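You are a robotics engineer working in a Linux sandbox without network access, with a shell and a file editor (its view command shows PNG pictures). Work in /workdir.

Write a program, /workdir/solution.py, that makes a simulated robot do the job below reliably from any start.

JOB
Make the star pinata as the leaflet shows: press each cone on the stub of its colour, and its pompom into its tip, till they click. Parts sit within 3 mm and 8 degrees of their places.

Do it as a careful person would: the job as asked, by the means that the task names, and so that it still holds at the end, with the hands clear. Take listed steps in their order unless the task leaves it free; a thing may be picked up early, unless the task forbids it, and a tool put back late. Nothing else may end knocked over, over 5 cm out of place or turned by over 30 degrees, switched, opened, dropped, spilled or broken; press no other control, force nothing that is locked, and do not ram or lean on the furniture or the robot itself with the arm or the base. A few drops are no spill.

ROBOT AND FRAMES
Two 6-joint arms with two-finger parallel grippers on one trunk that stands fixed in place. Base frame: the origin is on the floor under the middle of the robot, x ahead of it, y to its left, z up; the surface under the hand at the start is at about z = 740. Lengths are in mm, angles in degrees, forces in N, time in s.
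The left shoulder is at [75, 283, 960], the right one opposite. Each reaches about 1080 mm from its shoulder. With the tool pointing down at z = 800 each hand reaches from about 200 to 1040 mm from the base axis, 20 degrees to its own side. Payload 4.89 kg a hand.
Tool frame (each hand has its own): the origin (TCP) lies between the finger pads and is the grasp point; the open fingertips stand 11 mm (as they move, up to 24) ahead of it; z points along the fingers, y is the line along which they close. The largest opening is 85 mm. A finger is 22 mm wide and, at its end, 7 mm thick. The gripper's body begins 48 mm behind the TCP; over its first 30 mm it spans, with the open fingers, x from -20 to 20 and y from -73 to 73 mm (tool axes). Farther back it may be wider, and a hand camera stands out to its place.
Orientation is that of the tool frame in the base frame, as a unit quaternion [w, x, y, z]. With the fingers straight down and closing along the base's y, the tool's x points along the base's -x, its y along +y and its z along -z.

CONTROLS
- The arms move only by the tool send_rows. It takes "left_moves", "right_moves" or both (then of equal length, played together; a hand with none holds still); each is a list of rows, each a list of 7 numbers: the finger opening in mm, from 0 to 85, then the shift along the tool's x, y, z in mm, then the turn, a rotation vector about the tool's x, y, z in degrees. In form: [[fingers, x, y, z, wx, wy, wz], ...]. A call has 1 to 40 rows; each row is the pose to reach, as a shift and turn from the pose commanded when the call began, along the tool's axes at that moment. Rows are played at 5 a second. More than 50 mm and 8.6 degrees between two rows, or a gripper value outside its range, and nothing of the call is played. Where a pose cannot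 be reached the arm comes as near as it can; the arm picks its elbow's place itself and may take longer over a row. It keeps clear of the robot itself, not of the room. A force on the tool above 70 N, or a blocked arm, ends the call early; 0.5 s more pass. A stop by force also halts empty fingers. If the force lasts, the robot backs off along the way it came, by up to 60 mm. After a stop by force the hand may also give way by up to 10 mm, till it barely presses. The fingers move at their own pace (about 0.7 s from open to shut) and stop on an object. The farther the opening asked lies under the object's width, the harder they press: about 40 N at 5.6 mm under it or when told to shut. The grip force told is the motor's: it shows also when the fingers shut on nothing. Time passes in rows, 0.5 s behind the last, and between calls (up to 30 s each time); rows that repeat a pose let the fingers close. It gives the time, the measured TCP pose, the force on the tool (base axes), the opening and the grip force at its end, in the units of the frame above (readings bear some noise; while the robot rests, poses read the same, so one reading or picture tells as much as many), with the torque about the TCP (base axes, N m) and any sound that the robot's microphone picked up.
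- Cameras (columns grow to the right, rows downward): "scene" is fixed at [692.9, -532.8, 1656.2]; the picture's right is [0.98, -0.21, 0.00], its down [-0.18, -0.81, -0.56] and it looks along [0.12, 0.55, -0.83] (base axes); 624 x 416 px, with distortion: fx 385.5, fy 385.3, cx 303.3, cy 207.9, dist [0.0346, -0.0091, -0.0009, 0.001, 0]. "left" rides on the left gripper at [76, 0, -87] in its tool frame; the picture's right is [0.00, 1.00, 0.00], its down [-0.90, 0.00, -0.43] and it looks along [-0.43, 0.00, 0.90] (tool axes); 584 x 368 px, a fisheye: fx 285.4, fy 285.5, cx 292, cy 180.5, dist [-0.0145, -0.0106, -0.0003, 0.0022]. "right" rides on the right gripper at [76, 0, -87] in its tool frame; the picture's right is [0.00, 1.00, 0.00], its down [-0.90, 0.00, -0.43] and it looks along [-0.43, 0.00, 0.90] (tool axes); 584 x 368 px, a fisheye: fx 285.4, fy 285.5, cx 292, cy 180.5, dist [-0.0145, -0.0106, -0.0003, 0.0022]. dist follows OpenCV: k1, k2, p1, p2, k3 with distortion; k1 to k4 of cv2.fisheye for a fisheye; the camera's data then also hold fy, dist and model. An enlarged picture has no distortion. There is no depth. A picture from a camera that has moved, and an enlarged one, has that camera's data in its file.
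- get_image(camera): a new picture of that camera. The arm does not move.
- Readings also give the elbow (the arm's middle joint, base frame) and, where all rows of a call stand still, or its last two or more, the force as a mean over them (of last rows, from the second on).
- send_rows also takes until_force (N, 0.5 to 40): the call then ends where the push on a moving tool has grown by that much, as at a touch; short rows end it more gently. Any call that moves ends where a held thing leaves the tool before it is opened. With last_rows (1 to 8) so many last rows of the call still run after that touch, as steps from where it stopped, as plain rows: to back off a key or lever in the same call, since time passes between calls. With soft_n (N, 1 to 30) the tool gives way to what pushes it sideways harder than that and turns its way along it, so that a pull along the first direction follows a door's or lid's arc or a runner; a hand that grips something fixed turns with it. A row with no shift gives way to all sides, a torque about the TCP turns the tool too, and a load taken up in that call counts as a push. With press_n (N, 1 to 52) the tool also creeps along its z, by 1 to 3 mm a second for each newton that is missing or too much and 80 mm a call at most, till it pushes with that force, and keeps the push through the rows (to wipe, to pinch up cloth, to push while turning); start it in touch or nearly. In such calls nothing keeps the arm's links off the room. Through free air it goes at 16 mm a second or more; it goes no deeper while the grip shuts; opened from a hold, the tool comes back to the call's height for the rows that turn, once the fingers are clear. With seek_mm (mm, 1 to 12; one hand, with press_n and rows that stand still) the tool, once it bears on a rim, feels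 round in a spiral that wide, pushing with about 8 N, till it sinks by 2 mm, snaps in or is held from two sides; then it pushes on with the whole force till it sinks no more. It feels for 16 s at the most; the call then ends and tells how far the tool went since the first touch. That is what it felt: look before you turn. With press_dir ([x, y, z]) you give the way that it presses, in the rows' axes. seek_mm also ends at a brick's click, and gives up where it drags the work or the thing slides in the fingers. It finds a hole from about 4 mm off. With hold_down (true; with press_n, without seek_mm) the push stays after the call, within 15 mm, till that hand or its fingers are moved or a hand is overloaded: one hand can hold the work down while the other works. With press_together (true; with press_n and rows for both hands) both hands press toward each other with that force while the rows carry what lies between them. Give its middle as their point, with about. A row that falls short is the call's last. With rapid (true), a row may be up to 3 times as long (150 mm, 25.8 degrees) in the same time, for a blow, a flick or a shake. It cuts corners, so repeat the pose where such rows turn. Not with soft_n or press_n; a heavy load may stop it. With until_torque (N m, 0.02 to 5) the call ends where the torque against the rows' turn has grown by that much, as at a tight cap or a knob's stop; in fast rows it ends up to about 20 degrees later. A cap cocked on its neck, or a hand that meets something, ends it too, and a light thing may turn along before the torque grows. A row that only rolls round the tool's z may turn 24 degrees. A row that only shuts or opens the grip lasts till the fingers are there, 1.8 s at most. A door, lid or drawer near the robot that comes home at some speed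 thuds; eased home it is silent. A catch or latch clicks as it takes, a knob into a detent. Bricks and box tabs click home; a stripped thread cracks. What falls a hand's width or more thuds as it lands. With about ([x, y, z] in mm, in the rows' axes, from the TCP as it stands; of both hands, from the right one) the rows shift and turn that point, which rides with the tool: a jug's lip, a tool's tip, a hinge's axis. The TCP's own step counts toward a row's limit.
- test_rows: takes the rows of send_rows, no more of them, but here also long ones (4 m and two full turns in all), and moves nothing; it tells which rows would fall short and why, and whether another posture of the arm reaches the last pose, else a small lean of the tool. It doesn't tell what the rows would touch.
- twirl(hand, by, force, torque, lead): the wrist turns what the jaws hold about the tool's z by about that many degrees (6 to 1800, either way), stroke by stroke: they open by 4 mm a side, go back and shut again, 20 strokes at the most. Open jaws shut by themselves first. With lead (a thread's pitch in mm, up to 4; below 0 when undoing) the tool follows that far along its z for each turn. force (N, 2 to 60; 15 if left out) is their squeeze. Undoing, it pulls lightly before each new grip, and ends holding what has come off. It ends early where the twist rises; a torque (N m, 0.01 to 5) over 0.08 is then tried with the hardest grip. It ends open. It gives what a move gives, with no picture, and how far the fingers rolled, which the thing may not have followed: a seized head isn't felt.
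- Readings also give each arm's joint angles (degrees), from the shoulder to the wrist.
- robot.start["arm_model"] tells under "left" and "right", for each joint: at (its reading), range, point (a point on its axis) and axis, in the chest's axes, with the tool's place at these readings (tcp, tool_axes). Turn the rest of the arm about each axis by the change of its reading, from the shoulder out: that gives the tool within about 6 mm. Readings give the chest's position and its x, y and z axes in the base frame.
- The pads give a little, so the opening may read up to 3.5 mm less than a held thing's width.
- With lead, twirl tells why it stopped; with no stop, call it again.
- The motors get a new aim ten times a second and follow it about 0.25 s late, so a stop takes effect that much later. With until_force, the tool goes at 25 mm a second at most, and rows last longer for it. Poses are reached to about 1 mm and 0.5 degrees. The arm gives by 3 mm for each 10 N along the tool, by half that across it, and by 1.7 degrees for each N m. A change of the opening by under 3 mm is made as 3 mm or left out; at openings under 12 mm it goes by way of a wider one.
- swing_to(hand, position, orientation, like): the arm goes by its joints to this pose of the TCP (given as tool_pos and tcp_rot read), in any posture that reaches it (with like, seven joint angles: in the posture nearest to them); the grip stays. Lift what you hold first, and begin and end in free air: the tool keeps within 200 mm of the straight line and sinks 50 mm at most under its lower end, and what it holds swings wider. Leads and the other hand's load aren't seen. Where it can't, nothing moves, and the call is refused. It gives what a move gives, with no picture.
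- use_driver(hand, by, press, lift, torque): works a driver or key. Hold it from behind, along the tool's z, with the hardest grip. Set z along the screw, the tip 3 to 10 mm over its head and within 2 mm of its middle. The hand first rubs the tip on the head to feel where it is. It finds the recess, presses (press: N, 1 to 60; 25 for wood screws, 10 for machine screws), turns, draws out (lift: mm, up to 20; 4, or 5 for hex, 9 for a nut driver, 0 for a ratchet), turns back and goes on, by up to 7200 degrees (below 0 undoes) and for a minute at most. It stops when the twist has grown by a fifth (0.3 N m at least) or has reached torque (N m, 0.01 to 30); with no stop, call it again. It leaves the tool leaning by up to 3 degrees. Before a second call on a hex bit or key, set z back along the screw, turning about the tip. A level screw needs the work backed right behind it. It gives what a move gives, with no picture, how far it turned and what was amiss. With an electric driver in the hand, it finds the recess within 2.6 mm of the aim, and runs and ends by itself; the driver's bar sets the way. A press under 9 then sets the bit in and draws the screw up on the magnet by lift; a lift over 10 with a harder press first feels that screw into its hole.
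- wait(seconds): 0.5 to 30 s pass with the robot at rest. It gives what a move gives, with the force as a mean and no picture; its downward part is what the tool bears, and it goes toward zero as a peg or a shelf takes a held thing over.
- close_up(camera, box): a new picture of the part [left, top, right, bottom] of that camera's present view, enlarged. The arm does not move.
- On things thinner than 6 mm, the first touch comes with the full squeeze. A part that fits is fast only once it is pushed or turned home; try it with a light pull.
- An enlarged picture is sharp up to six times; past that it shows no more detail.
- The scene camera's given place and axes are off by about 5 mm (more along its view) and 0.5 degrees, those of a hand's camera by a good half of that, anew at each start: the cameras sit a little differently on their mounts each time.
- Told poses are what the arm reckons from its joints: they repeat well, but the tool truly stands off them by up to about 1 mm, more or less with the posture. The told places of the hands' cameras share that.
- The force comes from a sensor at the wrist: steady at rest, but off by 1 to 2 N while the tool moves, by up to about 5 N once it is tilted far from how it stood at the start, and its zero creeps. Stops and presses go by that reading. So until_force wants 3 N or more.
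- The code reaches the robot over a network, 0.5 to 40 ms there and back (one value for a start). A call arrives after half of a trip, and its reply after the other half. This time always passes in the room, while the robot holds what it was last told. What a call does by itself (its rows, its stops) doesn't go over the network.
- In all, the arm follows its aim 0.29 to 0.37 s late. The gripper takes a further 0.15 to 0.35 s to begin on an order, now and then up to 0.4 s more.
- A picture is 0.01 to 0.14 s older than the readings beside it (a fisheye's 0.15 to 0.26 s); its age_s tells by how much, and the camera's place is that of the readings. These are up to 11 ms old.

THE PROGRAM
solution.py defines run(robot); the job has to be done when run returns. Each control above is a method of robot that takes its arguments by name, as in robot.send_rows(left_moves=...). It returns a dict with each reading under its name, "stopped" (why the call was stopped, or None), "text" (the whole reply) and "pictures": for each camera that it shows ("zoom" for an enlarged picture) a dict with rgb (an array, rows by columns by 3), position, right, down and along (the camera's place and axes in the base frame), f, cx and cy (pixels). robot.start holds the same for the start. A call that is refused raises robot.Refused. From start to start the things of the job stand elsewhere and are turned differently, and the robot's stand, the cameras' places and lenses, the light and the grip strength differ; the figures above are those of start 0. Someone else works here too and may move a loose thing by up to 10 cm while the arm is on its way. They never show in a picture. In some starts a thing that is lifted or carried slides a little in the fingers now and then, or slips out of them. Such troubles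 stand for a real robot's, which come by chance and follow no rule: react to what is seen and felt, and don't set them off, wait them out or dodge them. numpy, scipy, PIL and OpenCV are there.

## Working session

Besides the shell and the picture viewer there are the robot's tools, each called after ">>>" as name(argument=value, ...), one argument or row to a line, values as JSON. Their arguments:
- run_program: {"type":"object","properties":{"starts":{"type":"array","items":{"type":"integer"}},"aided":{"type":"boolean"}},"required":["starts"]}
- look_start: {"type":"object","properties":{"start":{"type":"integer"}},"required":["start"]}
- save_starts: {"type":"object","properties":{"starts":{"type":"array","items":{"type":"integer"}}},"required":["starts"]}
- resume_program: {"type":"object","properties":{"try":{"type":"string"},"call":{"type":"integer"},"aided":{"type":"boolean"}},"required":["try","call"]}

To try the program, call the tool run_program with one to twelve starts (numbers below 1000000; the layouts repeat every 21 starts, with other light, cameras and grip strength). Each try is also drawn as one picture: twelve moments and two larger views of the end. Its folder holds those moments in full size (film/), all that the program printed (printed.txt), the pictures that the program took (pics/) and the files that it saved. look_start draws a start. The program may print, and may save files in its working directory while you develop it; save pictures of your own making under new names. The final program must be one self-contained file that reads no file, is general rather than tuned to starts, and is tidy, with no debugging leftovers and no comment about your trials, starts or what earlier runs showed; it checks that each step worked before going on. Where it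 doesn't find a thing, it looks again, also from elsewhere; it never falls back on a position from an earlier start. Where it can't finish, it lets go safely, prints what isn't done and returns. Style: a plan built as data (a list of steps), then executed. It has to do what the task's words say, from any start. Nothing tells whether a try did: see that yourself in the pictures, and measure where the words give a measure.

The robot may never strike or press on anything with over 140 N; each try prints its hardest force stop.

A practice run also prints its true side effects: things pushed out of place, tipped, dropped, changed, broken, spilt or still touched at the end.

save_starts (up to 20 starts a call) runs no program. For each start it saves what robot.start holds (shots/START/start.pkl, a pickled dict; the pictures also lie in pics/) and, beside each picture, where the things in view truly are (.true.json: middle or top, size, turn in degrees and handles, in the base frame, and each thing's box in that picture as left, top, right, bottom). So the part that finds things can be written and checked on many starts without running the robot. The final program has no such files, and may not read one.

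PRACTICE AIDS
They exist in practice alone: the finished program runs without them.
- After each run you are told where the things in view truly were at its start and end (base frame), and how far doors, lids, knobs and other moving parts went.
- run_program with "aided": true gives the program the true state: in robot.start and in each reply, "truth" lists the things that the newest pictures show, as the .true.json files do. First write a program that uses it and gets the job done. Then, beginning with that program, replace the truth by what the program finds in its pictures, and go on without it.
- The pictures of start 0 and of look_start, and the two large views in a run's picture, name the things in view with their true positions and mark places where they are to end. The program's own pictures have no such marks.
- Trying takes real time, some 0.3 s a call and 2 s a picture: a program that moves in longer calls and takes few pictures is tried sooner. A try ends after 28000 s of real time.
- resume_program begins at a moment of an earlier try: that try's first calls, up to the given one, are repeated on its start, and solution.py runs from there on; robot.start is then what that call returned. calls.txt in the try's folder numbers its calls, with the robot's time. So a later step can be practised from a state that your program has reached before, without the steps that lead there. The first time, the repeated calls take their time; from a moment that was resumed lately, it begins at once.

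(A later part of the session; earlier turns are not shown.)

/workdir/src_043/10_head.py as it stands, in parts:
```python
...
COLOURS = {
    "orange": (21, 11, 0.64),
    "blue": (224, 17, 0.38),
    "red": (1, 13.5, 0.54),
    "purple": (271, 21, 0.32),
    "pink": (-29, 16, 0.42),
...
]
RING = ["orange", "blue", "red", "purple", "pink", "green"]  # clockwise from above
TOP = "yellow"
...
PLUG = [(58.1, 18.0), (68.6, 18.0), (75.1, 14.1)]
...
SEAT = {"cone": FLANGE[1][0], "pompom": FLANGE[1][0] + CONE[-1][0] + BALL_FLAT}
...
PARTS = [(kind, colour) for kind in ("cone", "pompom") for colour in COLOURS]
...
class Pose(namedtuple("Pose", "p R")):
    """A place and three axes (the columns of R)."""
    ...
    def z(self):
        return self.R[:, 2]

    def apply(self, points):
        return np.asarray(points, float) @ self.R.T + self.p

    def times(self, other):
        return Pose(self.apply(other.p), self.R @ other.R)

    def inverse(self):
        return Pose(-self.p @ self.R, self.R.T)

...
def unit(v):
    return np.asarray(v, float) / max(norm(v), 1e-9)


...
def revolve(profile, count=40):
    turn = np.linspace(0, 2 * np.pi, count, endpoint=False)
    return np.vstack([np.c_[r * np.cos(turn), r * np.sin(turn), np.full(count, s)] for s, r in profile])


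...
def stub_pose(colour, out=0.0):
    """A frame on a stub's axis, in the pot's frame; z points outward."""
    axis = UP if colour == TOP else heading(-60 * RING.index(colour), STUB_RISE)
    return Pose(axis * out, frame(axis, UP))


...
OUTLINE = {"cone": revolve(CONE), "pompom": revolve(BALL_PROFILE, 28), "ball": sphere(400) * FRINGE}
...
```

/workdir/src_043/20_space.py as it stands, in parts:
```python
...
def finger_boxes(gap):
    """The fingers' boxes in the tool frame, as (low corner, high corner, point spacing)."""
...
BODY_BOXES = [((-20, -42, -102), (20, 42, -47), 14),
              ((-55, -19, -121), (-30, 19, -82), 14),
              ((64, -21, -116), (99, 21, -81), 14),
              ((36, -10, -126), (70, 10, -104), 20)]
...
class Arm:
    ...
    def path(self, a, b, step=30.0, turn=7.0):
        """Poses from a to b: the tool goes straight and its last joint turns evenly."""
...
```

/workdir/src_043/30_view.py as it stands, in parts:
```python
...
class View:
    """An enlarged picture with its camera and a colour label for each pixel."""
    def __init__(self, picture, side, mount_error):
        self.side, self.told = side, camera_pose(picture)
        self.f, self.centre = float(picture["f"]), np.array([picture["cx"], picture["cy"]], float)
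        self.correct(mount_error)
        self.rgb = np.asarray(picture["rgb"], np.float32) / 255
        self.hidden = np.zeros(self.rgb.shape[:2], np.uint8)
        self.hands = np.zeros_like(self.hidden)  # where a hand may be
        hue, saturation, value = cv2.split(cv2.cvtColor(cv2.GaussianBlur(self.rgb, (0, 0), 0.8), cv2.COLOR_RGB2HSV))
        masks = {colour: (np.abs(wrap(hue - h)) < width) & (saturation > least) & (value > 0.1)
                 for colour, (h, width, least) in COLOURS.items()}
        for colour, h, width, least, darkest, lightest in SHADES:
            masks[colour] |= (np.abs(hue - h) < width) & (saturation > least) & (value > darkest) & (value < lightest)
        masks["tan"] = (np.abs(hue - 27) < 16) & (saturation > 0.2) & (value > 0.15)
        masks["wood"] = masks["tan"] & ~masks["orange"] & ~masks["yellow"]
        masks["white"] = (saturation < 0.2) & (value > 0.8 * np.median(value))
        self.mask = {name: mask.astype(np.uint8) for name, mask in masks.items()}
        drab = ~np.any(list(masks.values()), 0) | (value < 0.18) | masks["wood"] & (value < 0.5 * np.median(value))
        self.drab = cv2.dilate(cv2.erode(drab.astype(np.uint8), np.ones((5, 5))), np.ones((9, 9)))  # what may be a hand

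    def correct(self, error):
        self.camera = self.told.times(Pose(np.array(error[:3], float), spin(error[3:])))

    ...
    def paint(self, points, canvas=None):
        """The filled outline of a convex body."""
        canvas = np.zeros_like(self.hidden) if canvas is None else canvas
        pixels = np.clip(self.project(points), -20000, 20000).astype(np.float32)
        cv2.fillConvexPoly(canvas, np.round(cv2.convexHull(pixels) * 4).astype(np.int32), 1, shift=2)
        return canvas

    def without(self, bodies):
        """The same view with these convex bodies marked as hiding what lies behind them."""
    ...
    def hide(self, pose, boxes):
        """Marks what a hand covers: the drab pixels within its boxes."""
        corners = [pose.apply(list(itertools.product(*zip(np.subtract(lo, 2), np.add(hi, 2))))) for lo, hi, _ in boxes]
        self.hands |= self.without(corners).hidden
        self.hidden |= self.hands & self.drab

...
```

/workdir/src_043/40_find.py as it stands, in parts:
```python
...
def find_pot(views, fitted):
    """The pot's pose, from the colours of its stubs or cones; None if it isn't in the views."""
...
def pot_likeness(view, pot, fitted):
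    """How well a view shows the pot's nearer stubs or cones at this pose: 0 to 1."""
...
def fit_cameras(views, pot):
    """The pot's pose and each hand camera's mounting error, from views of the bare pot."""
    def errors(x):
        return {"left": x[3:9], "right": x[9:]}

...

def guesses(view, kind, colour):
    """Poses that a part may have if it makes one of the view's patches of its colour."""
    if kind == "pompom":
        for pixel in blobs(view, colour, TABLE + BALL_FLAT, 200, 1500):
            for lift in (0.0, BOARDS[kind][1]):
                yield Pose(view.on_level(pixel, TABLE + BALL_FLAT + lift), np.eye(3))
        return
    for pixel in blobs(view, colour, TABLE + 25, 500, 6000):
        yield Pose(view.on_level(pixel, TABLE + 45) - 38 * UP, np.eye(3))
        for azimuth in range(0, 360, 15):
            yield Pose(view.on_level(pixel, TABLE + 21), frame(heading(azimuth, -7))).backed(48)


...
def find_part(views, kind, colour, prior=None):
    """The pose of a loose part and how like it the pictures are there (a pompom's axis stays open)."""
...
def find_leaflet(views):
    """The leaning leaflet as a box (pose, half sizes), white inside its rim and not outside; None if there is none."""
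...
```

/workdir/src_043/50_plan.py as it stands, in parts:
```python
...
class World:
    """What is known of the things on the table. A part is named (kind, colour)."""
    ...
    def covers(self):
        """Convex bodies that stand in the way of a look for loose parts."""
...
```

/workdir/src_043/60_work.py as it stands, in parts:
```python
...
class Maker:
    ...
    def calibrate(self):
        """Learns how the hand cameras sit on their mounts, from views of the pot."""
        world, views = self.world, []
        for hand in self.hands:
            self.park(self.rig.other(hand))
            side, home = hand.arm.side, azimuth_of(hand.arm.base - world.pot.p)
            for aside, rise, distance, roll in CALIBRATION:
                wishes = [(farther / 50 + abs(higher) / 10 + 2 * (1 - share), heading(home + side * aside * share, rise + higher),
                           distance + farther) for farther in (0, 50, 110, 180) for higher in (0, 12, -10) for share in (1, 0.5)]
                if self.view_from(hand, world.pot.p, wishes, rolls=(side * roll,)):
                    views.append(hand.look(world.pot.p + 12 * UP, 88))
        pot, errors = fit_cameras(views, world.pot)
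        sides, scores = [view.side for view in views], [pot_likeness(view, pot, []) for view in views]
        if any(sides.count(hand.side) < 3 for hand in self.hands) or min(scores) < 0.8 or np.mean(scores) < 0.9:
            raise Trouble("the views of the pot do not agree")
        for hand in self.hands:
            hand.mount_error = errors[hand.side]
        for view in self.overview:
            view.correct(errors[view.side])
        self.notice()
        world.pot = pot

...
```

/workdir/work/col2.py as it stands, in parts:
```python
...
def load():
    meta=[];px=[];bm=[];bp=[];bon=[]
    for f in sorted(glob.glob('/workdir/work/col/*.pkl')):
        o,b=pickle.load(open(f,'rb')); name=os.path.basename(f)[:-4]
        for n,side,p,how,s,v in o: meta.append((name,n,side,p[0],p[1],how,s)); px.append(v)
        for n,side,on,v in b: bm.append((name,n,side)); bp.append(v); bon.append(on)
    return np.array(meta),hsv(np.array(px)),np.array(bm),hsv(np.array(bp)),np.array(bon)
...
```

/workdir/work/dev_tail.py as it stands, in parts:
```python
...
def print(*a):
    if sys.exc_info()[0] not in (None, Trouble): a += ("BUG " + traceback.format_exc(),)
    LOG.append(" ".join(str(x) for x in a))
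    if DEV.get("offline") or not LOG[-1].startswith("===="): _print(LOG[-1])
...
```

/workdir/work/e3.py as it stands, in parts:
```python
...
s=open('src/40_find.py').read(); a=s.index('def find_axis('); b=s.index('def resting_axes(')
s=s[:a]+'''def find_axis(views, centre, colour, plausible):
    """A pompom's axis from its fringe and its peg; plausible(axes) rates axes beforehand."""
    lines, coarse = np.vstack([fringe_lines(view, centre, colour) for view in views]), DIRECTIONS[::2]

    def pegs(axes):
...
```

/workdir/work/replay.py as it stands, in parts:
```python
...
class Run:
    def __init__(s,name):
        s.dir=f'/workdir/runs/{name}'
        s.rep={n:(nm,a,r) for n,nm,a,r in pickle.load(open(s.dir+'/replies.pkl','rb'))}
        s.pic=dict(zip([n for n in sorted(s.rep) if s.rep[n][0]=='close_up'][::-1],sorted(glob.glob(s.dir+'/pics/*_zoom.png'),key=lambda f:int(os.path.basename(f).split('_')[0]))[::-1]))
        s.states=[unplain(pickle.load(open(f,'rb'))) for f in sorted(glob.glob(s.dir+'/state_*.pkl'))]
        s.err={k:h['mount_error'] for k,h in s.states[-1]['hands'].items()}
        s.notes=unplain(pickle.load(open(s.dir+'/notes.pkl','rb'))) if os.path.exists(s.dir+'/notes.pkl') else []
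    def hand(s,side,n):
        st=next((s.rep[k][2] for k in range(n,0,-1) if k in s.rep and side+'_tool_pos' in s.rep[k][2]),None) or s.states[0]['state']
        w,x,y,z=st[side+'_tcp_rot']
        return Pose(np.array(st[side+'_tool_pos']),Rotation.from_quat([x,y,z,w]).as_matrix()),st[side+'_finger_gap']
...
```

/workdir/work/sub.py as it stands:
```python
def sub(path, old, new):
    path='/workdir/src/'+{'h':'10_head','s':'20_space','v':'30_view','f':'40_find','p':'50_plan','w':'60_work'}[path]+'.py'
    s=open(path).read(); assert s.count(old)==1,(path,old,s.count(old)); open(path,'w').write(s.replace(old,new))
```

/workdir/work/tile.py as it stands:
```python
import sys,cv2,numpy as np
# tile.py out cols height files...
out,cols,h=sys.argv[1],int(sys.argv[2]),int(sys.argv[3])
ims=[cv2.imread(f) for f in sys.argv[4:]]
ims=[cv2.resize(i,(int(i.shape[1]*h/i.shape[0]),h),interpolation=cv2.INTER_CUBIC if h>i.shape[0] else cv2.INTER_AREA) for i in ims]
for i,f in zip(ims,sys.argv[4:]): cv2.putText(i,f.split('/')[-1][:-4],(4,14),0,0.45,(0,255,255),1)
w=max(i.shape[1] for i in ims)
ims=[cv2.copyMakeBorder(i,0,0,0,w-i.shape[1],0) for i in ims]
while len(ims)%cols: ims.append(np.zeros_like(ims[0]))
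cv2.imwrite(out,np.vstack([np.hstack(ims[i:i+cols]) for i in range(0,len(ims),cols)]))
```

```bash
cd /workdir; cat work/t71.py; echo ------; cat work/t72.py; echo ------; cat work/t65.py; echo -----; cat work/t66.py; cat work/sub.py; cat build.sh
```

```text
exec(open('/workdir/work/replay.py').read())
MOUNT=Run('040_start630014').states[0]['hands']['left']['mount']
def survey_views(d,count=4):
    out=[]
    for f in sorted(glob.glob(d+'/pics/*_zoom.png'),key=lambda f:int(os.path.basename(f).split('_')[0]))[:count]:
        j=json.load(open(f[:-3]+'json')); v=View(dict(j,rgb=cv2.imread(f)[...,::-1]),'left',np.zeros(6))
        v.hide(v.told.times(MOUNT.inverse()),finger_boxes(85)+BODY_BOXES[:1]); out.append(v)
    return out
if __name__=='__main__' and len(sys.argv)>1:
  seen=set()
  for d in sorted(glob.glob('/workdir/runs/0[34][0-9]_start*'))[int(sys.argv[1])::2]:
    vs=survey_views(d); W=World(); W.pot=find_pot(vs,[])
    if W.pot is None: print(d,'nopot'); continue
    W.leaflet=find_leaflet([v.without(W.covers()) for v in vs]); vs=[v.without(W.covers()) for v in vs]; sc={}
    for c in COLOURS:
        rest=vs
        for k in SEAT:
            s,p=find_part(rest,k,c); sc[k,c]=s
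            if p: rest=[v.without([p.apply(1.15*OUTLINE[k])]) for v in vs]
    hsv=np.vstack([cv2.cvtColor(cv2.GaussianBlur(v.rgb,(0,0),.8),cv2.COLOR_RGB2HSV)[(v.mask['wood']>0)&(v.hidden==0)] for v in vs]); b=hsv[hsv[:,2]>.85]
    print(os.path.basename(d),*['%.2f'%sc[p] for p in PARTS],'|',*['%.2f'%x for x in (np.median(hsv[:,2]),np.median(hsv[:,1]),len(b)/len(hsv),*(np.percentile(b[:,1],[50,95,99]) if len(b)>2000 else (0,0,0)))],flush=True)
------
import sys,numpy as np
np.set_printoptions(precision=2,suppress=True,linewidth=170)
L=[l.replace('|','').split() for f in sys.argv[1:] for l in open(f)]; print([l for l in L if len(l)<5]); L=[l for l in L if len(l)>5]
x=np.array([[float(v) for v in l[1:]] for l in L]); print(len(L),'cones o b r pu pi g y, pompoms likewise, wood value sat brightshare s50 s95 s99')
for q in (0,5,50,95,100): print(q,np.percentile(x,q,axis=0))
for l,r in zip(L,x):
    if r[:7].min()<0.62 or r[7:14].min()<0.5: print(*l)
------
exec(open('/workdir/work/replay.py').read())
out=[]
for name in sys.argv[2:]:
    R=Run(name)
    for k,n,note in R.notes:
        if k!='measure' or note['load'][0][0]!='pompom': continue
        part,load=note['load']; t=R.truth(n+1,part[1]+' pompom')
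        if not t or n+1 not in R.pic: continue
        views=[R.view(n),R.view(n+1)]; tool=R.hand(views[0].side,n)[0]
        t0=time.time(); poses=find_held(views,part,tool.times(load),tool,upright(note['pot']),note['fitted'])
        row=dict(name=name,n=n,colour=part[1],tilt=t['tilt'],centre=t['centre'],pose=poses and (poses[0].p,poses[0].z),pot=poses and poses[1].p,hsv=[])
        if poses:
            for v in views:
                spine=poses[0].p-np.outer(np.linspace(BALL_FLAT+4,PEG_END-2.5,7),poses[0].z)
                sight=(spine-v.camera.p); sight/=np.linalg.norm(sight,axis=1,keepdims=True)
                clear=np.linalg.norm(np.cross(spine-poses[0].p,sight),axis=1)>FRINGE+1
                ok=v.sees(spine)&clear
                hsv=cv2.cvtColor(v.sample(cv2.GaussianBlur(v.rgb,(0,0),.8),v.project(spine)[None]),cv2.COLOR_RGB2HSV)[0]
                row['hsv'].append(np.c_[hsv,v.sample(v.mask['white'],v.project(spine))][ok])
        out.append(row)
pickle.dump(out,open(sys.argv[1],'wb'))
-----
import pickle,sys,numpy as np
np.set_printoptions(precision=2,suppress=True,linewidth=170)
rows=sum([pickle.load(open(f,'rb')) for f in sys.argv[1:]],[])
print(len(rows),'unseen',sum(not r['pose'] for r in rows))
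rows=[r for r in rows if r['pose']]
for r in rows:
    p,z=r['pose']; r['et']=np.degrees(np.arccos(z[2]))-r['tilt']; r['ep']=p-6.1*z-r['centre']
et=np.abs([r['et'] for r in rows]); ep=np.array([r['ep'] for r in rows]); ep=np.linalg.norm(ep-np.median(ep,0),axis=1)
print('tilt err pct',np.percentile(et,[50,90,95,99]),'>4:',(et>4).sum(),'>7:',(et>7).sum(),' pos',np.percentile(ep,[50,90,95,99]),'>2.5',(ep>2.5).sum())
for r,a,b in zip(rows,et,ep):
    if a>5 or b>3: print(r['name'],r['n'],r['colour'],'%.1f %.1f'%(r['et'],b),'white',[h[:,3].mean().round(2) if len(h) else None for h in r['hsv']])
for k in (0,1):
    h=np.vstack([r['hsv'][k] for r,a,b in zip(rows,et,ep) if a<3 and b<2]); h[:,0]=(h[:,0]+150)%360-150
    print(k,len(h)); print(np.percentile(h[:,:3],[0.5,2,5,50,95,98,99.5],axis=0).T,'white',h[:,3].mean())
def sub(path, old, new):
    path='/workdir/src/'+{'h':'10_head','s':'20_space','v':'30_view','f':'40_find','p':'50_plan','w':'60_work'}[path]+'.py'
    s=open(path).read(); assert s.count(old)==1,(path,old,s.count(old)); open(path,'w').write(s.replace(old,new))
#!/bin/bash
# build.sh            -> final solution.py
# build.sh dev [state.pkl|-] [steps python list] [attempts] -> with logging / resume
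cd /workdir; cat src/*.py > solution.py
if [ "$1" = dev ]; then
  cat work/dev_tail.py >> solution.py
  if [ -n "$2" ] && [ "$2" != - ]; then python -c "
import sys,base64,zlib,pickle
b=open('$2','rb').read(); print('RESUME = %r'%base64.b64encode(zlib.compress(b))); print('resume at call',pickle.loads(b)['n'],file=sys.stderr)" >> solution.py; fi
  [ -n "$3" ] && [ "$3" != - ] && echo "STEPS = $3" >> solution.py
  [ -n "$4" ] && echo "ATTEMPTS = $4" >> solution.py
fi
python -m pyflakes solution.py 2>/dev/null; python -c "compile(open('/workdir/solution.py').read(),'s','exec')"; wc -l solution.py
```

```bash
cd /workdir; cat work/lib.py | head -40; cat > work/t81.py <<'E'
# per-camera colours of the pot's stubs in the calibration views
import sys; A=sys.argv[1:]; sys.argv=sys.argv[:1]
exec(open('/workdir/work/replay.py').read())
MOUNT=Run('040_start630014').states[0]['hands']['left']['mount']
def V(f,side,err=np.zeros(6),gap=80):
    j=json.load(open(f[:-3]+'json')); v=View(dict(j,rgb=cv2.imread(f)[...,::-1]),side,err)
    v.hide(v.told.times(MOUNT.inverse()),finger_boxes(gap)+BODY_BOXES[:1]); return v
runs={}
for d in sorted(glob.glob('/workdir/runs/0[34][0-9]_start*')):
    if int(d.split('/')[-1][:3])>=33: runs[int(d.split('start')[1])]=d
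out={}
for st,d in list(runs.items())[int(A[0])::2]:
    F=sorted(glob.glob(d+'/pics/*_zoom.png'),key=lambda f:int(os.path.basename(f).split('_')[0]))
    fs=[json.load(open(f[:-3]+'json'))['f'] for f in F[:24]]
    n=next(i for i,f in enumerate(fs) if abs(f-fs[0])>15)
    sv=[V(f,s,gap=85) for f,s in zip(F[:4],('left','left','right','right'))]; pot=find_pot(sv,[])
    cv=[V(f,s) for f,s in zip(F[n:n+8],['left']*4+['right']*4)]; pot,err=fit_cameras(cv,pot)
    lk=[pot_likeness(v,pot,[]) for v in cv]
    print(st,n,'%.2f %.2f'%(min(lk),np.mean(lk)),flush=True)
    if min(lk)<0.75: continue
    rec=dict(dir=d,pot=(pot.p,pot.R),err=err,files=F[n:n+8],px={})
    for k,v in enumerate(cv):
        rgb=cv2.GaussianBlur(v.rgb,(0,0),.8)
        for c in COLOURS:
            seat=pot.times(stub_pose(c,SEAT['cone']))
            if seat.z@unit(v.camera.p-pot.p)>0.2:
                m=cv2.erode(v.paint(pot.times(stub_pose(c)).apply(revolve(PLUG))),np.ones((7,7)))&(v.hidden==0)
                if m.sum()>50: rec['px'][k,c]=rgb[m>0][::5].astype(np.float16)
    out[st]=rec
pickle.dump(out,open('/workdir/work/col%s.pkl'%A[0],'wb'))
E
(time python work/t81.py 0 > work/cA.txt) 2>&1 | grep real & python work/t81.py 1 > work/cB.txt; wait; cat work/cA.txt work/cB.txt | awk '$3<0.85'; cat work/cA.txt work/cB.txt | wc -l
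```

```text
import pickle,sys,time,glob
_src=''.join(open(f).read() for f in sorted(glob.glob('/workdir/src/*.py')))
exec(compile(_src,'solution','exec'))
D=pickle.load(open('/workdir/runs/011_start0/data.pkl','rb'))
ERR={'left':np.zeros(6),'right':np.zeros(6)}
def mk(s):
    v=View(s['pic'],s['side'],ERR[s['side']])
    for side,(pose,gap) in s['poses'].items():
        v.hide(Pose(*pose),finger_boxes(gap)+BODY_BOXES[:1 if side==s['side'] else 4])
    return v
def draw(v,bodies,col=(255,255,255)):
    im=(v.rgb[...,::-1]*255).astype(np.uint8).copy()
    im[v.hidden>0]//=2
    for pts in bodies:
        h=cv2.convexHull(np.clip(v.project(pts),-1e4,1e4).astype(np.float32))
        cv2.polylines(im,[np.round(h*8).astype(np.int32)],True,col,1,cv2.LINE_AA,3)
    return im
def sheet(ims,cols,name='/workdir/work/t.png',size=None):
    if size: ims=[cv2.resize(i,(size,size),interpolation=cv2.INTER_AREA) for i in ims]
    ims=list(ims)
    while len(ims)%cols: ims.append(np.zeros_like(ims[0]))
    cv2.imwrite(name,np.vstack([np.hstack(ims[i:i+cols]) for i in range(0,len(ims),cols)]))
np.set_printoptions(precision=2,suppress=True,linewidth=170)
import json
def truth(s):
    T={}
    for c in ['scene','left','right']:
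        for t in json.load(open(f'/workdir/shots/{s}/pics/000_{c}.true.json'))['things']: T[t['name']]=t
    return T
def start_views(s):
    st=pickle.load(open(f'/workdir/shots/{s}/start.pkl','rb')); out=[]
    for side in ('left','right'):
        p=st['pictures'][side]; f=330.; W,H=1100,700; c=(W/2,H/2-60)
        K=np.array([[p['f'],0,p['cx']],[0,p['fy'],p['cy']],[0,0,1]])
        # a virtual camera that looks 15 degrees further ahead
        Rv=spin([-14,0,0]); cam=camera_pose(p); 
        m1,m2=cv2.fisheye.initUndistortRectifyMap(K,np.array(p['dist'],float),Rv.T,np.array([[f,0,c[0]],[0,f,c[1]],[0,0,1]]),(W,H),cv2.CV_32FC1)
        R=cam.R@Rv
        v=View(dict(rgb=cv2.remap(p['rgb'],m1,m2,cv2.INTER_CUBIC),position=p['position'],right=R[:,0],down=R[:,1],along=R[:,2],f=f,cx=c[0],cy=c[1]),side,np.zeros(6))
        v.hidden[cv2.remap(np.ones(p['rgb'].shape[:2],np.uint8),m1,m2,cv2.INTER_NEAREST)==0]=1
real	3m7.763s
92
```

```bash
cd /workdir; cat > work/t82.py <<'E'
import pickle,numpy as np,cv2
np.set_printoptions(precision=2,suppress=True,linewidth=170)
D={**pickle.load(open('work/col0.pkl','rb')),**pickle.load(open('work/col1.pkl','rb'))}
C=["orange","blue","red","purple","pink","green","yellow"]; NOM=dict(zip(C,(21,224,1,271,-29,124,48)))
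wrap=lambda d:(d+180)%360-180
def hsv(x): return cv2.cvtColor(np.asarray(x,np.float32).reshape(1,-1,3),cv2.COLOR_RGB2HSV)[0]
R={}
for st,r in D.items():
    for side in (0,1):
        for c in C:
            px=[p.astype(np.float32) for (k,cc),p in r['px'].items() if cc==c and k//4==side]
            if px:
                px=np.vstack(px); h=hsv(px); ok=(np.abs(wrap(h[:,0]-NOM[c]))<40)&(h[:,1]>.3)
                if ok.sum()>50: R[st,side,c]=np.median(px[ok],0),NOM[c]+np.median(wrap(h[ok,0]-NOM[c])),np.median(h[ok,1]),np.median(h[ok,2])
if __name__=='__main__':
  for c in C:
    x=np.array([v[1:] for k,v in R.items() if k[2]==c]); print(c,len(x),'hue',np.percentile(x[:,0],[0,2,10,50,90,98,100]),'sat',np.percentile(x[:,1],[0,10,50,90,100]),'val',np.percentile(x[:,2],[0,50,100]))
  for side in (0,1): print(119,side,[(c,np.round(R[119,side,c][1:],2)) for c in C if (119,side,c) in R])
  print(sorted((round(v[1]),k[:2]) for k,v in R.items() if k[2]=='purple')[:12])
  print(sorted((round(v[1]),k[:2]) for k,v in R.items() if k[2]=='purple')[-12:])
  print(sorted((round(v[1]),k[:2]) for k,v in R.items() if k[2]=='blue')[-12:])
E
python work/t82.py
```

```text
orange 142 hue [17.93 18.76 19.28 20.12 21.29 22.5  26.81] sat [0.63 0.73 0.77 0.81 0.83] val [0.56 0.76 1.  ]
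blue 127 hue [222.9  223.35 223.95 224.78 225.5  225.79 227.  ] sat [0.64 0.66 0.69 0.72 0.78] val [0.38 0.63 0.91]
red 131 hue [-6.92 -5.61 -3.52 -1.21  0.33  0.94  1.61] sat [0.63 0.69 0.72 0.74 0.77] val [0.41 0.62 0.91]
purple 167 hue [253.45 258.78 262.35 269.29 274.74 282.1  286.23] sat [0.55 0.58 0.6  0.62 0.66] val [0.35 0.55 0.81]
pink 154 hue [-39.83 -36.03 -32.74 -25.58 -20.85 -18.7  -17.14] sat [0.62 0.65 0.67 0.69 0.71] val [0.51 0.73 1.  ]
green 122 hue [125.52 130.22 131.36 137.78 144.28 145.85 146.65] sat [0.51 0.55 0.57 0.6  0.63] val [0.33 0.46 0.63]
yellow 184 hue [39.14 40.56 42.02 44.04 47.77 50.07 61.17] sat [0.64 0.73 0.78 0.81 0.84] val [0.57 0.79 1.  ]
119 0 [('blue', array([223.61,   0.71,   0.8 ], dtype=float32)), ('red', array([-1.45,  0.72,  0.54], dtype=float32)), ('purple', array([263.22,   0.61,   0.55], dtype=float32)), ('pink', array([-34.97,   0.62,   0.82], dtype=float32)), ('yellow', array([48.28,  0.73,  0.8 ], dtype=float32))]
119 1 [('orange', array([26.81,  0.63,  0.82], dtype=float32)), ('blue', array([222.9 ,   0.78,   0.85], dtype=float32)), ('red', array([-6.92,  0.63,  0.53], dtype=float32)), ('purple', array([253.45,   0.63,   0.64], dtype=float32)), ('yellow', array([61.17,  0.64,  0.8 ], dtype=float32))]
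[(253, (119, 1)), (256, (40, 1)), (258, (101, 1)), (259, (79, 1)), (259, (82, 1)), (260, (25, 1)), (260, (63, 1)), (260, (79, 0)), (261, (26, 0)), (261, (101, 0)), (261, (840017, 1)), (262, (35, 1))]
[(276, (48, 1)), (276, (70, 1)), (276, (72, 1)), (276, (630014, 0)), (278, (39, 1)), (280, (120, 1)), (280, (420012, 0)), (282, (54, 0)), (282, (72, 0)), (283, (39, 0)), (284, (420012, 1)), (286, (48, 0))]
[(226, (22, 1)), (226, (35, 0)), (226, (39, 0)), (226, (40, 0)), (226, (52, 0)), (226, (57, 0)), (226, (103, 0)), (226, (105, 0)), (226, (120, 1)), (226, (123, 0)), (226, (420012, 1)), (227, (26, 0))]
```

```bash
cd /workdir; cat > work/t83.py <<'E'
exec(open('work/t82.py').read().replace("__name__=='__main__'","0"))
cams=sorted({k[:2] for k in R})
L={k:np.log(v[0])-np.log(v[0]).mean() for k,v in R.items()}
nom={c:np.median([v for k,v in L.items() if k[2]==c],0) for c in C}
for it in range(3):
    g={cam:np.median([L[cam+(c,)]-nom[c] for c in C if cam+(c,) in L],0) for cam in cams}
    nom={c:np.median([v-g[k[:2]] for k,v in L.items() if k[2]==c],0) for c in C}
G=np.array([g[c] for c in cams]); print('gain pct',np.percentile(G,[0,2,10,50,90,98,100],axis=0).T)
for c in C:
    res=np.array([v-nom[c]-g[k[:2]] for k,v in L.items() if k[2]==c])
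    h=np.array([hsv(v[0]/np.exp(g[k[:2]]))[0] for k,v in R.items() if k[2]==c]); 
    print(c,np.round(np.exp(nom[c])/np.exp(nom[c]).max(),3),'res sd',res.std(0),'hue',np.percentile(NOM[c]+wrap(h[:,0]-NOM[c]),[0,2,10,50,90,98,100]),'sat',np.percentile(h[:,1],[0,50,100]))
for cam in sorted(cams,key=lambda c:-np.abs(g[c]).max())[:10]:
    print(cam,g[cam],[(c,L[cam+(c,)]-nom[c]) for c in C if cam+(c,) in L])
E
python work/t83.py | sed 's/array//g; s/, dtype=float32//g'
```

```text
gain pct [[-0.22 -0.1  -0.07  0.    0.04  0.07  0.11]
 [-0.05 -0.02 -0.01 -0.    0.02  0.02  0.03]
 [-0.12 -0.08 -0.05 -0.    0.07  0.09  0.18]]
orange [1.   0.48 0.23] res sd [0.04 0.01 0.04] hue [18.16 18.76 19.21 19.92 20.75 21.6  22.81] sat [0.7  0.77 0.82]
blue [0.31 0.48 1.  ] res sd [0.03 0.01 0.03] hue [222.75 223.51 224.03 224.9  225.67 226.16 226.4 ] sat [0.65 0.69 0.76]
red [1.   0.28 0.3 ] res sd [0.04 0.01 0.04] hue [-4.11 -3.38 -2.33 -1.01  0.06  0.74  0.94] sat [0.68 0.72 0.76]
purple [0.69 0.4  1.  ] res sd [0.02 0.01 0.03] hue [261.28 263.2  266.01 268.5  272.65 276.33 278.49] sat [0.56 0.6  0.63]
pink [1.   0.33 0.61] res sd [0.03 0.01 0.03] hue [-31.24 -30.58 -28.4  -25.45 -23.03 -19.51 -17.25] sat [0.65 0.67 0.72]
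green [0.43 1.   0.6 ] res sd [0.03 0.01 0.03] hue [129.04 131.14 133.56 137.51 140.42 144.43 145.87] sat [0.54 0.57 0.61]
yellow [1.   0.79 0.22] res sd [0.02 0.02 0.04] hue [41.29 42.05 42.66 43.57 45.05 45.73 46.57] sat [0.74 0.78 0.81]
(119, 1) [-0.22  0.03  0.18] [('orange', ([-0.27,  0.03,  0.23])), ('blue', ([-0.22,  0.06,  0.16])), ('red', ([-0.22,  0.04,  0.18])), ('purple', ([-0.17,  0.03,  0.13])), ('yellow', ([-0.26, -0.01,  0.27]))]
(40, 1) [-0.13  0.02  0.11] [('orange', ([-0.1 , -0.01,  0.1 ])), ('purple', ([-0.14,  0.02,  0.11])), ('pink', ([-0.13,  0.02,  0.11])), ('green', ([-0.08,  0.02,  0.05])), ('yellow', ([-0.15, -0.03,  0.18]))]
(26, 0) [-0.07 -0.05  0.12] [('orange', ([-0.11, -0.05,  0.15])), ('blue', ([-0.07, -0.03,  0.1 ])), ('red', ([-0.07, -0.06,  0.12])), ('purple', ([-0.07, -0.06,  0.12])), ('pink', ([-0.09, -0.05,  0.13])), ('yellow', ([-0.08, -0.03,  0.1 ]))]
(48, 0) [ 0.11  0.   -0.12] [('orange', ([ 0.11,  0.01, -0.12])), ('red', ([ 0.06,  0.01, -0.08])), ('purple', ([ 0.13, -0.01, -0.12])), ('pink', ([ 0.11, -0.01, -0.1 ])), ('green', ([ 0.12,  0.  , -0.12])), ('yellow', ([ 0.12,  0.01, -0.13]))]
(50, 1) [-0.12  0.    0.09] [('orange', ([-0.15, -0.  ,  0.15])), ('blue', ([-0.13,  0.03,  0.11])), ('red', ([-0.06, -0.02,  0.07])), ('purple', ([-0.07,  0.01,  0.06])), ('pink', ([-0.1 ,  0.02,  0.08])), ('yellow', ([-0.16, -0.04,  0.19]))]
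(101, 1) [-0.11 -0.    0.1 ] [('red', ([-0.17,  0.01,  0.15])), ('purple', ([-0.11,  0.01,  0.1 ])), ('pink', ([ 0., -0., -0.])), ('green', ([-0.08, -0.01,  0.09])), ('yellow', ([-0.13, -0.04,  0.17]))]
(120, 1) [ 0.1  -0.01 -0.09] [('orange', ([ 0.13,  0.01, -0.15])), ('blue', ([ 0.06, -0.01, -0.05])), ('red', ([ 0.1 , -0.02, -0.09])), ('purple', ([ 0.09, -0.03, -0.07])), ('yellow', ([ 0.12,  0.04, -0.16]))]
(116, 1) [-0.1   0.    0.08] [('orange', ([-0.16,  0.  ,  0.15])), ('blue', ([-0.09,  0.02,  0.06])), ('red', ([-0.11,  0.01,  0.1 ])), ('purple', ([-0.05,  0.  ,  0.04])), ('pink', ([-0.08,  0.02,  0.06])), ('yellow', ([-0.15, -0.04,  0.19]))]
(65, 1) [-0.1   0.    0.08] [('orange', ([-0.04,  0.  ,  0.03])), ('blue', ([-0.06,  0.  ,  0.06])), ('pink', ([-0.1 ,  0.02,  0.08])), ('green', ([-0.12,  0.03,  0.08])), ('yellow', ([-0.1 , -0.01,  0.11]))]
(60, 1) [-0.1  -0.    0.08] [('orange', ([-0.13, -0.01,  0.13])), ('blue', ([-0.11,  0.02,  0.09])), ('red', ([-0.08,  0.01,  0.07])), ('purple', ([-0.02, -0.02,  0.04])), ('pink', ([-0.06, -0.  ,  0.06])), ('yellow', ([-0.12, -0.03,  0.15]))]
```

```bash
cd /workdir; grep -n "mount_error\|\"white\"\|View(" src/*.py work/dev_tail.py; sed -n 195,312p src/20_space.py; cat runs/043_start117/printed.txt runs/043_start122/printed.txt; head -3 runs/043_start117/calls.txt
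```

```text
src/20_space.py:227:        self.mount_error = np.zeros(6)
src/20_space.py:325:        view = View(picture, self.side, self.mount_error)
src/30_view.py:13:    def __init__(self, picture, side, mount_error):
src/30_view.py:16:        self.correct(mount_error)
src/30_view.py:27:        masks["white"] = (saturation < 0.2) & (value > 0.8 * np.median(value))
src/40_find.py:378:    whites = [(2 * view.mask["white"].astype(np.float32) - 1) * (view.hidden == 0) for view in views]
src/60_work.py:128:            hand.mount_error = errors[hand.side]
work/dev_tail.py:118:Maker.calibrate = traced(Maker.calibrate, lambda r, m: " ".join(str(h.mount_error * [1, 1, 1, 10, 10, 10]) for h in m.hands))
        """The upper arm, the forearm and the wrist as balls."""
        last, azimuth, across, link = self.plane(pose.p, pose.z)
        joints, middle = self.joints(pose), last - self.wrist * link
        shoulder = self.base + self.upper_offset * across
        upper = self.upper * heading(azimuth, 30 if joints is None else 90 - joints[1])
        first = middle + (self.elbow_offset - self.offset) * across
        corners = np.array([shoulder + upper / 3, shoulder + upper, self.base + self.elbow_offset * across + upper, first,
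                            first + 20 * self.side * across, middle, middle - 20 * link, last, last - 52 * pose.z])
        return np.c_[self.SPACING @ corners, self.RADII + margin]

    def path(self, a, b, step=30.0, turn=7.0):
        """Poses from a to b: the tool goes straight and its last joint turns evenly."""
        tilt, roll_a, roll_b = swing(a.z, b.z), self.roll(a), self.roll(b)

        def at(t):
            return self.rolled(a.p + t * (b.p - a.p), spin(tilt * t) @ a.z, roll_a + t * (roll_b - roll_a))

        probe = [at(t) for t in np.linspace(0, 1, 7)]
        fastest = 6 * max(norm(spin_of(u.R.T @ v.R)) for u, v in zip(probe, probe[1:]))
        count = max(1, math.ceil(max(norm(b.p - a.p) / step, fastest / turn)))
        return at, count


class Hand:
    """One hand: its readings, its moves and its camera."""

    def __init__(self, rig, side):
        self.rig, self.side = rig, side
        self.arm = Arm(rig.robot.start, side)
        self.opening = min(85.0, self.gap)
        self.lens = rig.robot.start["pictures"][side]
        self.mount = self.pose.inverse().times(camera_pose(self.lens))
        self.mount_error = np.zeros(6)
        self.load = None  # the held part and its pose in the tool frame
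        self.way_back = []  # the poses that the hand last came by, latest first

    def reading(self, name):
        return self.rig.state[f"{self.side}_{name}"]

    @property
    def pose(self):
        w, x, y, z = self.reading("tcp_rot")
        return Pose(np.array(self.reading("tool_pos"), float), Rotation.from_quat([x, y, z, w]).as_matrix())

    @property
    def gap(self):
        return float(self.reading("finger_gap"))

    @property
    def force(self):
        return np.array(self.reading("force"), float)

    def balls(self, pose, gap, load=None):
        """Hand, arm and load as balls with the tool at a pose within reach."""
        rows = [placed(hand_balls(gap), pose), self.arm.links(pose)]
        if load:
            (kind, _), held = load
            rows.append(placed(part_balls(kind), pose.times(held)))
        return np.vstack(rows)

    def bulk(self, pose):
        """Hand and arm as the other arm has to reckon with them."""
        return list(placed(HAND_BULK, pose)) + list(self.arm.links(pose, 17.0))

    def keeps_off(self, pose, others, room=8.0):
        """Whether this arm, with its tool at a pose, leaves room for the other arm at those poses."""
        solids, other = Solids(-math.inf), self.rig.other(self)
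        solids.balls = self.bulk(pose)
        return all(solids.clearance(other.balls(each, other.gap)) > room for each in others)

    def play(self, poses, **options):
        """Sends the poses as rows; tells whether all were played."""
        for first in range(0, len(poses), 40):
            back = self.pose.inverse()
            steps = [back.times(pose) for pose in poses[first:first + 40]]
            rows = [[float(v) for v in (self.opening, *step.p, *spin_of(step.R))] for step in steps]
            if self.rig.call("send_rows", **{self.side + "_moves": rows}, **options)["stopped"]:
                return False
        return True

    def move(self, *goals, step=42.0, turn=7.5, settle=1, **options):
        """Goes straight from pose to pose, easing in and out; tells whether nothing stopped it."""
        poses = []
        for start, goal in zip((self.pose,) + goals, goals):
            at, count = self.arm.path(start, goal, step, turn)
            poses += map(at, eased(count) if step > 8 else np.arange(1, count + 1) / count)
        while poses:
            # A call's rows stay well under half a turn from its start.
            turned = [norm(spin_of(self.pose.R.T @ pose.R)) > 150 for pose in poses[:38]] + [True]
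            batch, poses = poses[:turned.index(True)], poses[turned.index(True):]
            if not self.play(batch + batch[-1:] * settle, **options):
                return False
            if norm(self.pose.p - batch[-1].p) > 25:
                raise Trouble(f"the {self.side} arm fell short")
        return True

    @property
    def grips(self):
        """Whether something keeps the fingers from the opening asked."""
        return self.gap - self.opening > 1.5

    def set_gap(self, opening):
        self.opening = max(0.0, float(opening))
        self.play([self.pose] * 2)

    def firm_up(self):
        """Tightens a grip that is slack; tells whether the fingers hold something."""
        if self.gap - self.opening < 2.2:
            self.set_gap(self.opening - 3)
        return self.grips

    def aim(self, target, direction, distance, x_hint, above=6.0):
        """The tool pose whose camera sees the target from that direction, clear of the fingers."""
        sight = frame(-unit(direction), x_hint)
        ray = self.mount.R @ np.array([0, -math.sin(math.radians(above)), math.cos(math.radians(above))])
        R = sight @ frame(ray, np.array([1.0, 0, 0])).T
        return Pose(target + distance * unit(direction) - R @ self.mount.p, R)

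station cone: the fingers did not shut on the pot
fit cone pink: the pink cone slipped out of the fingers
The star pinata is finished.
fit cone orange: the fingers did not shut on the pot
fit cone yellow: the yellow cone slipped out of the fingers
fit pompom pink: the pink pompom lies badly in the fingers
The star pinata is finished.
1 2.0 s send_rows
2 4.9 s send_rows
3 4.9 s close_up
```

```bash
cd /workdir; cat > work/e1.py <<'E'
exec(open('work/sub.py').read())
sub('h','''RING = ["orange"''','''# The paints' red, green and blue, as a camera without a colour cast shows them.
PAINTS = {
    "orange": (1.0, 0.48, 0.23),
    "blue": (0.31, 0.48, 1.0),
    "red": (1.0, 0.28, 0.3),
    "purple": (0.69, 0.4, 1.0),
    "pink": (1.0, 0.33, 0.61),
    "green": (0.43, 1.0, 0.6),
    "yellow": (1.0, 0.79, 0.22),
}
RING = ["orange"''')
sub('v','def __init__(self, picture, side, mount_error):','def __init__(self, picture, side, mount_error, cast=1.0):')
sub('v','''        hue, saturation, value = cv2.split(cv2.cvtColor(cv2.GaussianBlur(self.rgb, (0, 0), 0.8), cv2.COLOR_RGB2HSV))
''','''        self.label(cast)

    def label(self, cast):
        """Sorts the pixels by colour, with the camera's colour cast taken out."""
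        even = np.minimum(cv2.GaussianBlur(self.rgb, (0, 0), 0.8) / np.float32(cast), 1)
        hue, saturation, value = cv2.split(cv2.cvtColor(even, cv2.COLOR_RGB2HSV))
''')
sub('f','''def guesses(view''','''def colour_cast(views, pot, slight=0.05):
    """A camera's gains for red, green and blue, from its views of the bare pot's stubs. A slight cast is left in."""
    casts = []
    for view, colour in itertools.product(views, COLOURS):
        stub = pot.times(stub_pose(colour))
        shown = cv2.erode(view.paint(stub.apply(revolve(PLUG))), np.ones((7, 7))) > view.hidden
        if stub.z @ unit(view.camera.p - pot.p) > 0.2 and shown.sum() > 50:
            gains = np.log((np.median(view.rgb[shown], 0) + 1e-3) / PAINTS[colour])
            casts.append(gains - gains.mean())
    cast = np.median(casts, 0)
    return np.exp(cast * max(0.0, 1 - slight / (np.abs(cast).max() + 1e-9)))


def guesses(view''')
sub('s','self.mount_error = np.zeros(6)','self.mount_error, self.cast = np.zeros(6), np.ones(3)  # what calibration learns of the camera')
sub('s','View(picture, self.side, self.mount_error)','View(picture, self.side, self.mount_error, self.cast)')
sub('w','''Learns how the hand cameras sit on their mounts, from views of the pot.''','''Learns how the hand cameras sit on their mounts and how they show colours, from views of the pot.''')
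sub('w','''            hand.mount_error = errors[hand.side]
        for view in self.overview:
            view.correct(errors[view.side])
''','''            hand.mount_error, hand.cast = errors[hand.side], colour_cast([view for view in views if view.side == hand.side], pot)
        for view in self.overview:
            view.correct(errors[view.side])
            view.label(self.rig.hands[view.side].cast)
''')
E
python work/e1.py; cat > work/t84.py <<'E'
# survey benchmark with the casts: none / soft / full
import sys; A=sys.argv[1:]; sys.argv=sys.argv[:1]
exec(open('/workdir/work/replay.py').read())
MOUNT=Run('040_start630014').states[0]['hands']['left']['mount']
def V(f,side,err=np.zeros(6),gap=80,cast=1.0):
    j=json.load(open(f[:-3]+'json')); v=View(dict(j,rgb=cv2.imread(f)[...,::-1]),side,err,cast)
    v.hide(v.told.times(MOUNT.inverse()),finger_boxes(gap)+BODY_BOXES[:1]); return v
DD={**pickle.load(open('/workdir/work/col0.pkl','rb')),**pickle.load(open('/workdir/work/col1.pkl','rb'))}
def casts(st,slight):
    r=DD[st]; pot=Pose(*r['pot']); sides=['left']*4+['right']*4
    cv=[V(f,s,r['err'][s]) for f,s in zip(r['files'],sides)]
    return [{s:colour_cast([v for v in cv if v.side==s],pot,sl) for s in ('left','right')} for sl in slight]
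if A and A[0] in '01':
  for st in list(DD)[int(A[0])::2]:
    r=DD[st]; soft,full=casts(st,(0.05,0.0))
    if max(np.abs(np.log(c)).max() for c in full.values())<0.06: continue
    F=sorted(glob.glob(r['dir']+'/pics/*_zoom.png'),key=lambda f:int(os.path.basename(f).split('_')[0]))
    for name,cast in (('none',dict(left=1.,right=1.)),('soft',soft),('full',full)):
        vs=[V(f,s,r['err'][s],85,cast[s]) for f,s in zip(F[:4],('left','left','right','right'))]
        W=World(); W.pot=find_pot(vs,[]); W.leaflet=find_leaflet([v.without(W.covers()) for v in vs]); vs=[v.without(W.covers()) for v in vs]; sc={}
        for c in COLOURS:
            rest=vs
            for k in SEAT:
                s,p=find_part(rest,k,c); sc[k,c]=s
                if p: rest=[v.without([p.apply(1.15*OUTLINE[k])]) for v in vs]
        print(st,name,*['%.2f'%sc[p] for p in PARTS],'|',np.log(full['left']),np.log(full['right']),flush=True)
E
(python work/t84.py 0 > work/sA.txt 2>&1 &) ; (python work/t84.py 1 > work/sB.txt 2>&1 &) ; P=runs/043_start117/pics; ls $P/*.png | head -30 | xargs -n1 basename | tr '\n' ' '; sed -n 25,60p runs/043_start117/calls.txt | tr '\n' ';'; echo;  P=runs/043_start122/pics; ls $P/*.png | head -40 | xargs -n1 basename | tr '\n' ' '; sed -n 25,80p runs/043_start122/calls.txt | tr '\n' ';'
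```

```text
000_left.png 000_right.png 000_scene.png 003_zoom.png 006_zoom.png 008_zoom.png 011_zoom.png 014_zoom.png 016_zoom.png 019_zoom.png 021_zoom.png 025_zoom.png 028_zoom.png 030_zoom.png 033_zoom.png 036_zoom.png 046_zoom.png 049_zoom.png 051_zoom.png 054_zoom.png 057_zoom.png 062_zoom.png 064_zoom.png 067_zoom.png 073_zoom.png 077_zoom.png 088_zoom.png 089_zoom.png 092_zoom.png 093_zoom.png 25 48.4 s send_rows;26 48.4 s close_up;27 58.3 s send_rows;28 58.3 s close_up;29 61.0 s send_rows;30 62.8 s send_rows;31 63.8 s send_rows;32 65.8 s send_rows;33 66.8 s send_rows;34 70.7 s send_rows;35 74.0 s send_rows;36 74.0 s close_up;37 76.9 s send_rows;38 76.9 s close_up;39 80.2 s send_rows;40 80.2 s close_up;41 83.1 s send_rows;42 83.1 s close_up;43 92.2 s send_rows;44 92.3 s close_up;45 95.0 s send_rows;46 96.5 s send_rows;47 100.7 s send_rows;48 100.7 s close_up;49 105.0 s send_rows;50 105.0 s close_up;51 108.8 s send_rows;52 108.8 s close_up;53 110.4 s send_rows;54 111.4 s send_rows;55 114.8 s send_rows;56 117.7 s send_rows;57 117.8 s close_up;58 124.2 s send_rows;59 126.0 s send_rows;60 126.0 s close_up;
000_left.png 000_right.png 000_scene.png 004_zoom.png 006_zoom.png 009_zoom.png 011_zoom.png 014_zoom.png 016_zoom.png 019_zoom.png 021_zoom.png 025_zoom.png 028_zoom.png 030_zoom.png 033_zoom.png 037_zoom.png 043_zoom.png 045_zoom.png 048_zoom.png 050_zoom.png 053_zoom.png 055_zoom.png 062_zoom.png 072_zoom.png 075_zoom.png 077_zoom.png 079_zoom.png 082_zoom.png 087_zoom.png 089_zoom.png 092_zoom.png 098_zoom.png 103_zoom.png 109_zoom.png 111_zoom.png 120_zoom.png 121_zoom.png 124_zoom.png 125_zoom.png 136_zoom.png 25 49.5 s send_rows;26 49.5 s close_up;27 59.9 s send_rows;28 63.8 s send_rows;29 63.9 s close_up;30 66.7 s send_rows;31 68.8 s send_rows;32 73.1 s send_rows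;33 73.1 s close_up;34 77.5 s send_rows;35 77.5 s close_up;36 82.0 s send_rows;37 82.0 s close_up;38 86.4 s send_rows;39 86.4 s close_up;40 90.8 s send_rows;41 90.8 s close_up;42 95.2 s send_rows;43 95.2 s close_up;44 96.8 s send_rows;45 97.9 s send_rows;46 101.4 s send_rows;47 105.6 s send_rows;48 105.6 s close_up;49 108.4 s send_rows;50 110.1 s send_rows;51 111.1 s send_rows;52 113.0 s send_rows;53 114.1 s send_rows;54 117.8 s send_rows;55 121.1 s send_rows;56 121.1 s close_up;57 124.1 s send_rows;58 124.1 s close_up;59 127.4 s send_rows;60 127.4 s close_up;61 130.4 s send_rows;62 130.4 s close_up;63 139.6 s send_rows;64 139.6 s close_up;65 142.4 s send_rows;66 144.1 s send_rows;67 148.3 s send_rows;68 148.3 s close_up;69 152.8 s send_rows;70 152.8 s close_up;71 157.2 s send_rows;72 157.2 s close_up;73 159.0 s send_rows;74 160.1 s send_rows;75 163.4 s send_rows;76 167.3 s send_rows;77 167.3 s close_up;78 170.2 s send_rows;79 172.5 s send_rows;80 176.2 s send_rows;
```

```bash
cd /workdir; A=runs/043_start117/pics; B=runs/043_start122/pics; python work/tile.py work/t.png 4 300 $A/003_zoom.png $A/036_zoom.png $A/046_zoom.png $A/057_zoom.png $B/004_zoom.png $B/062_zoom.png $B/072_zoom.png $B/082_zoom.png
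```

```text
(no output)
```

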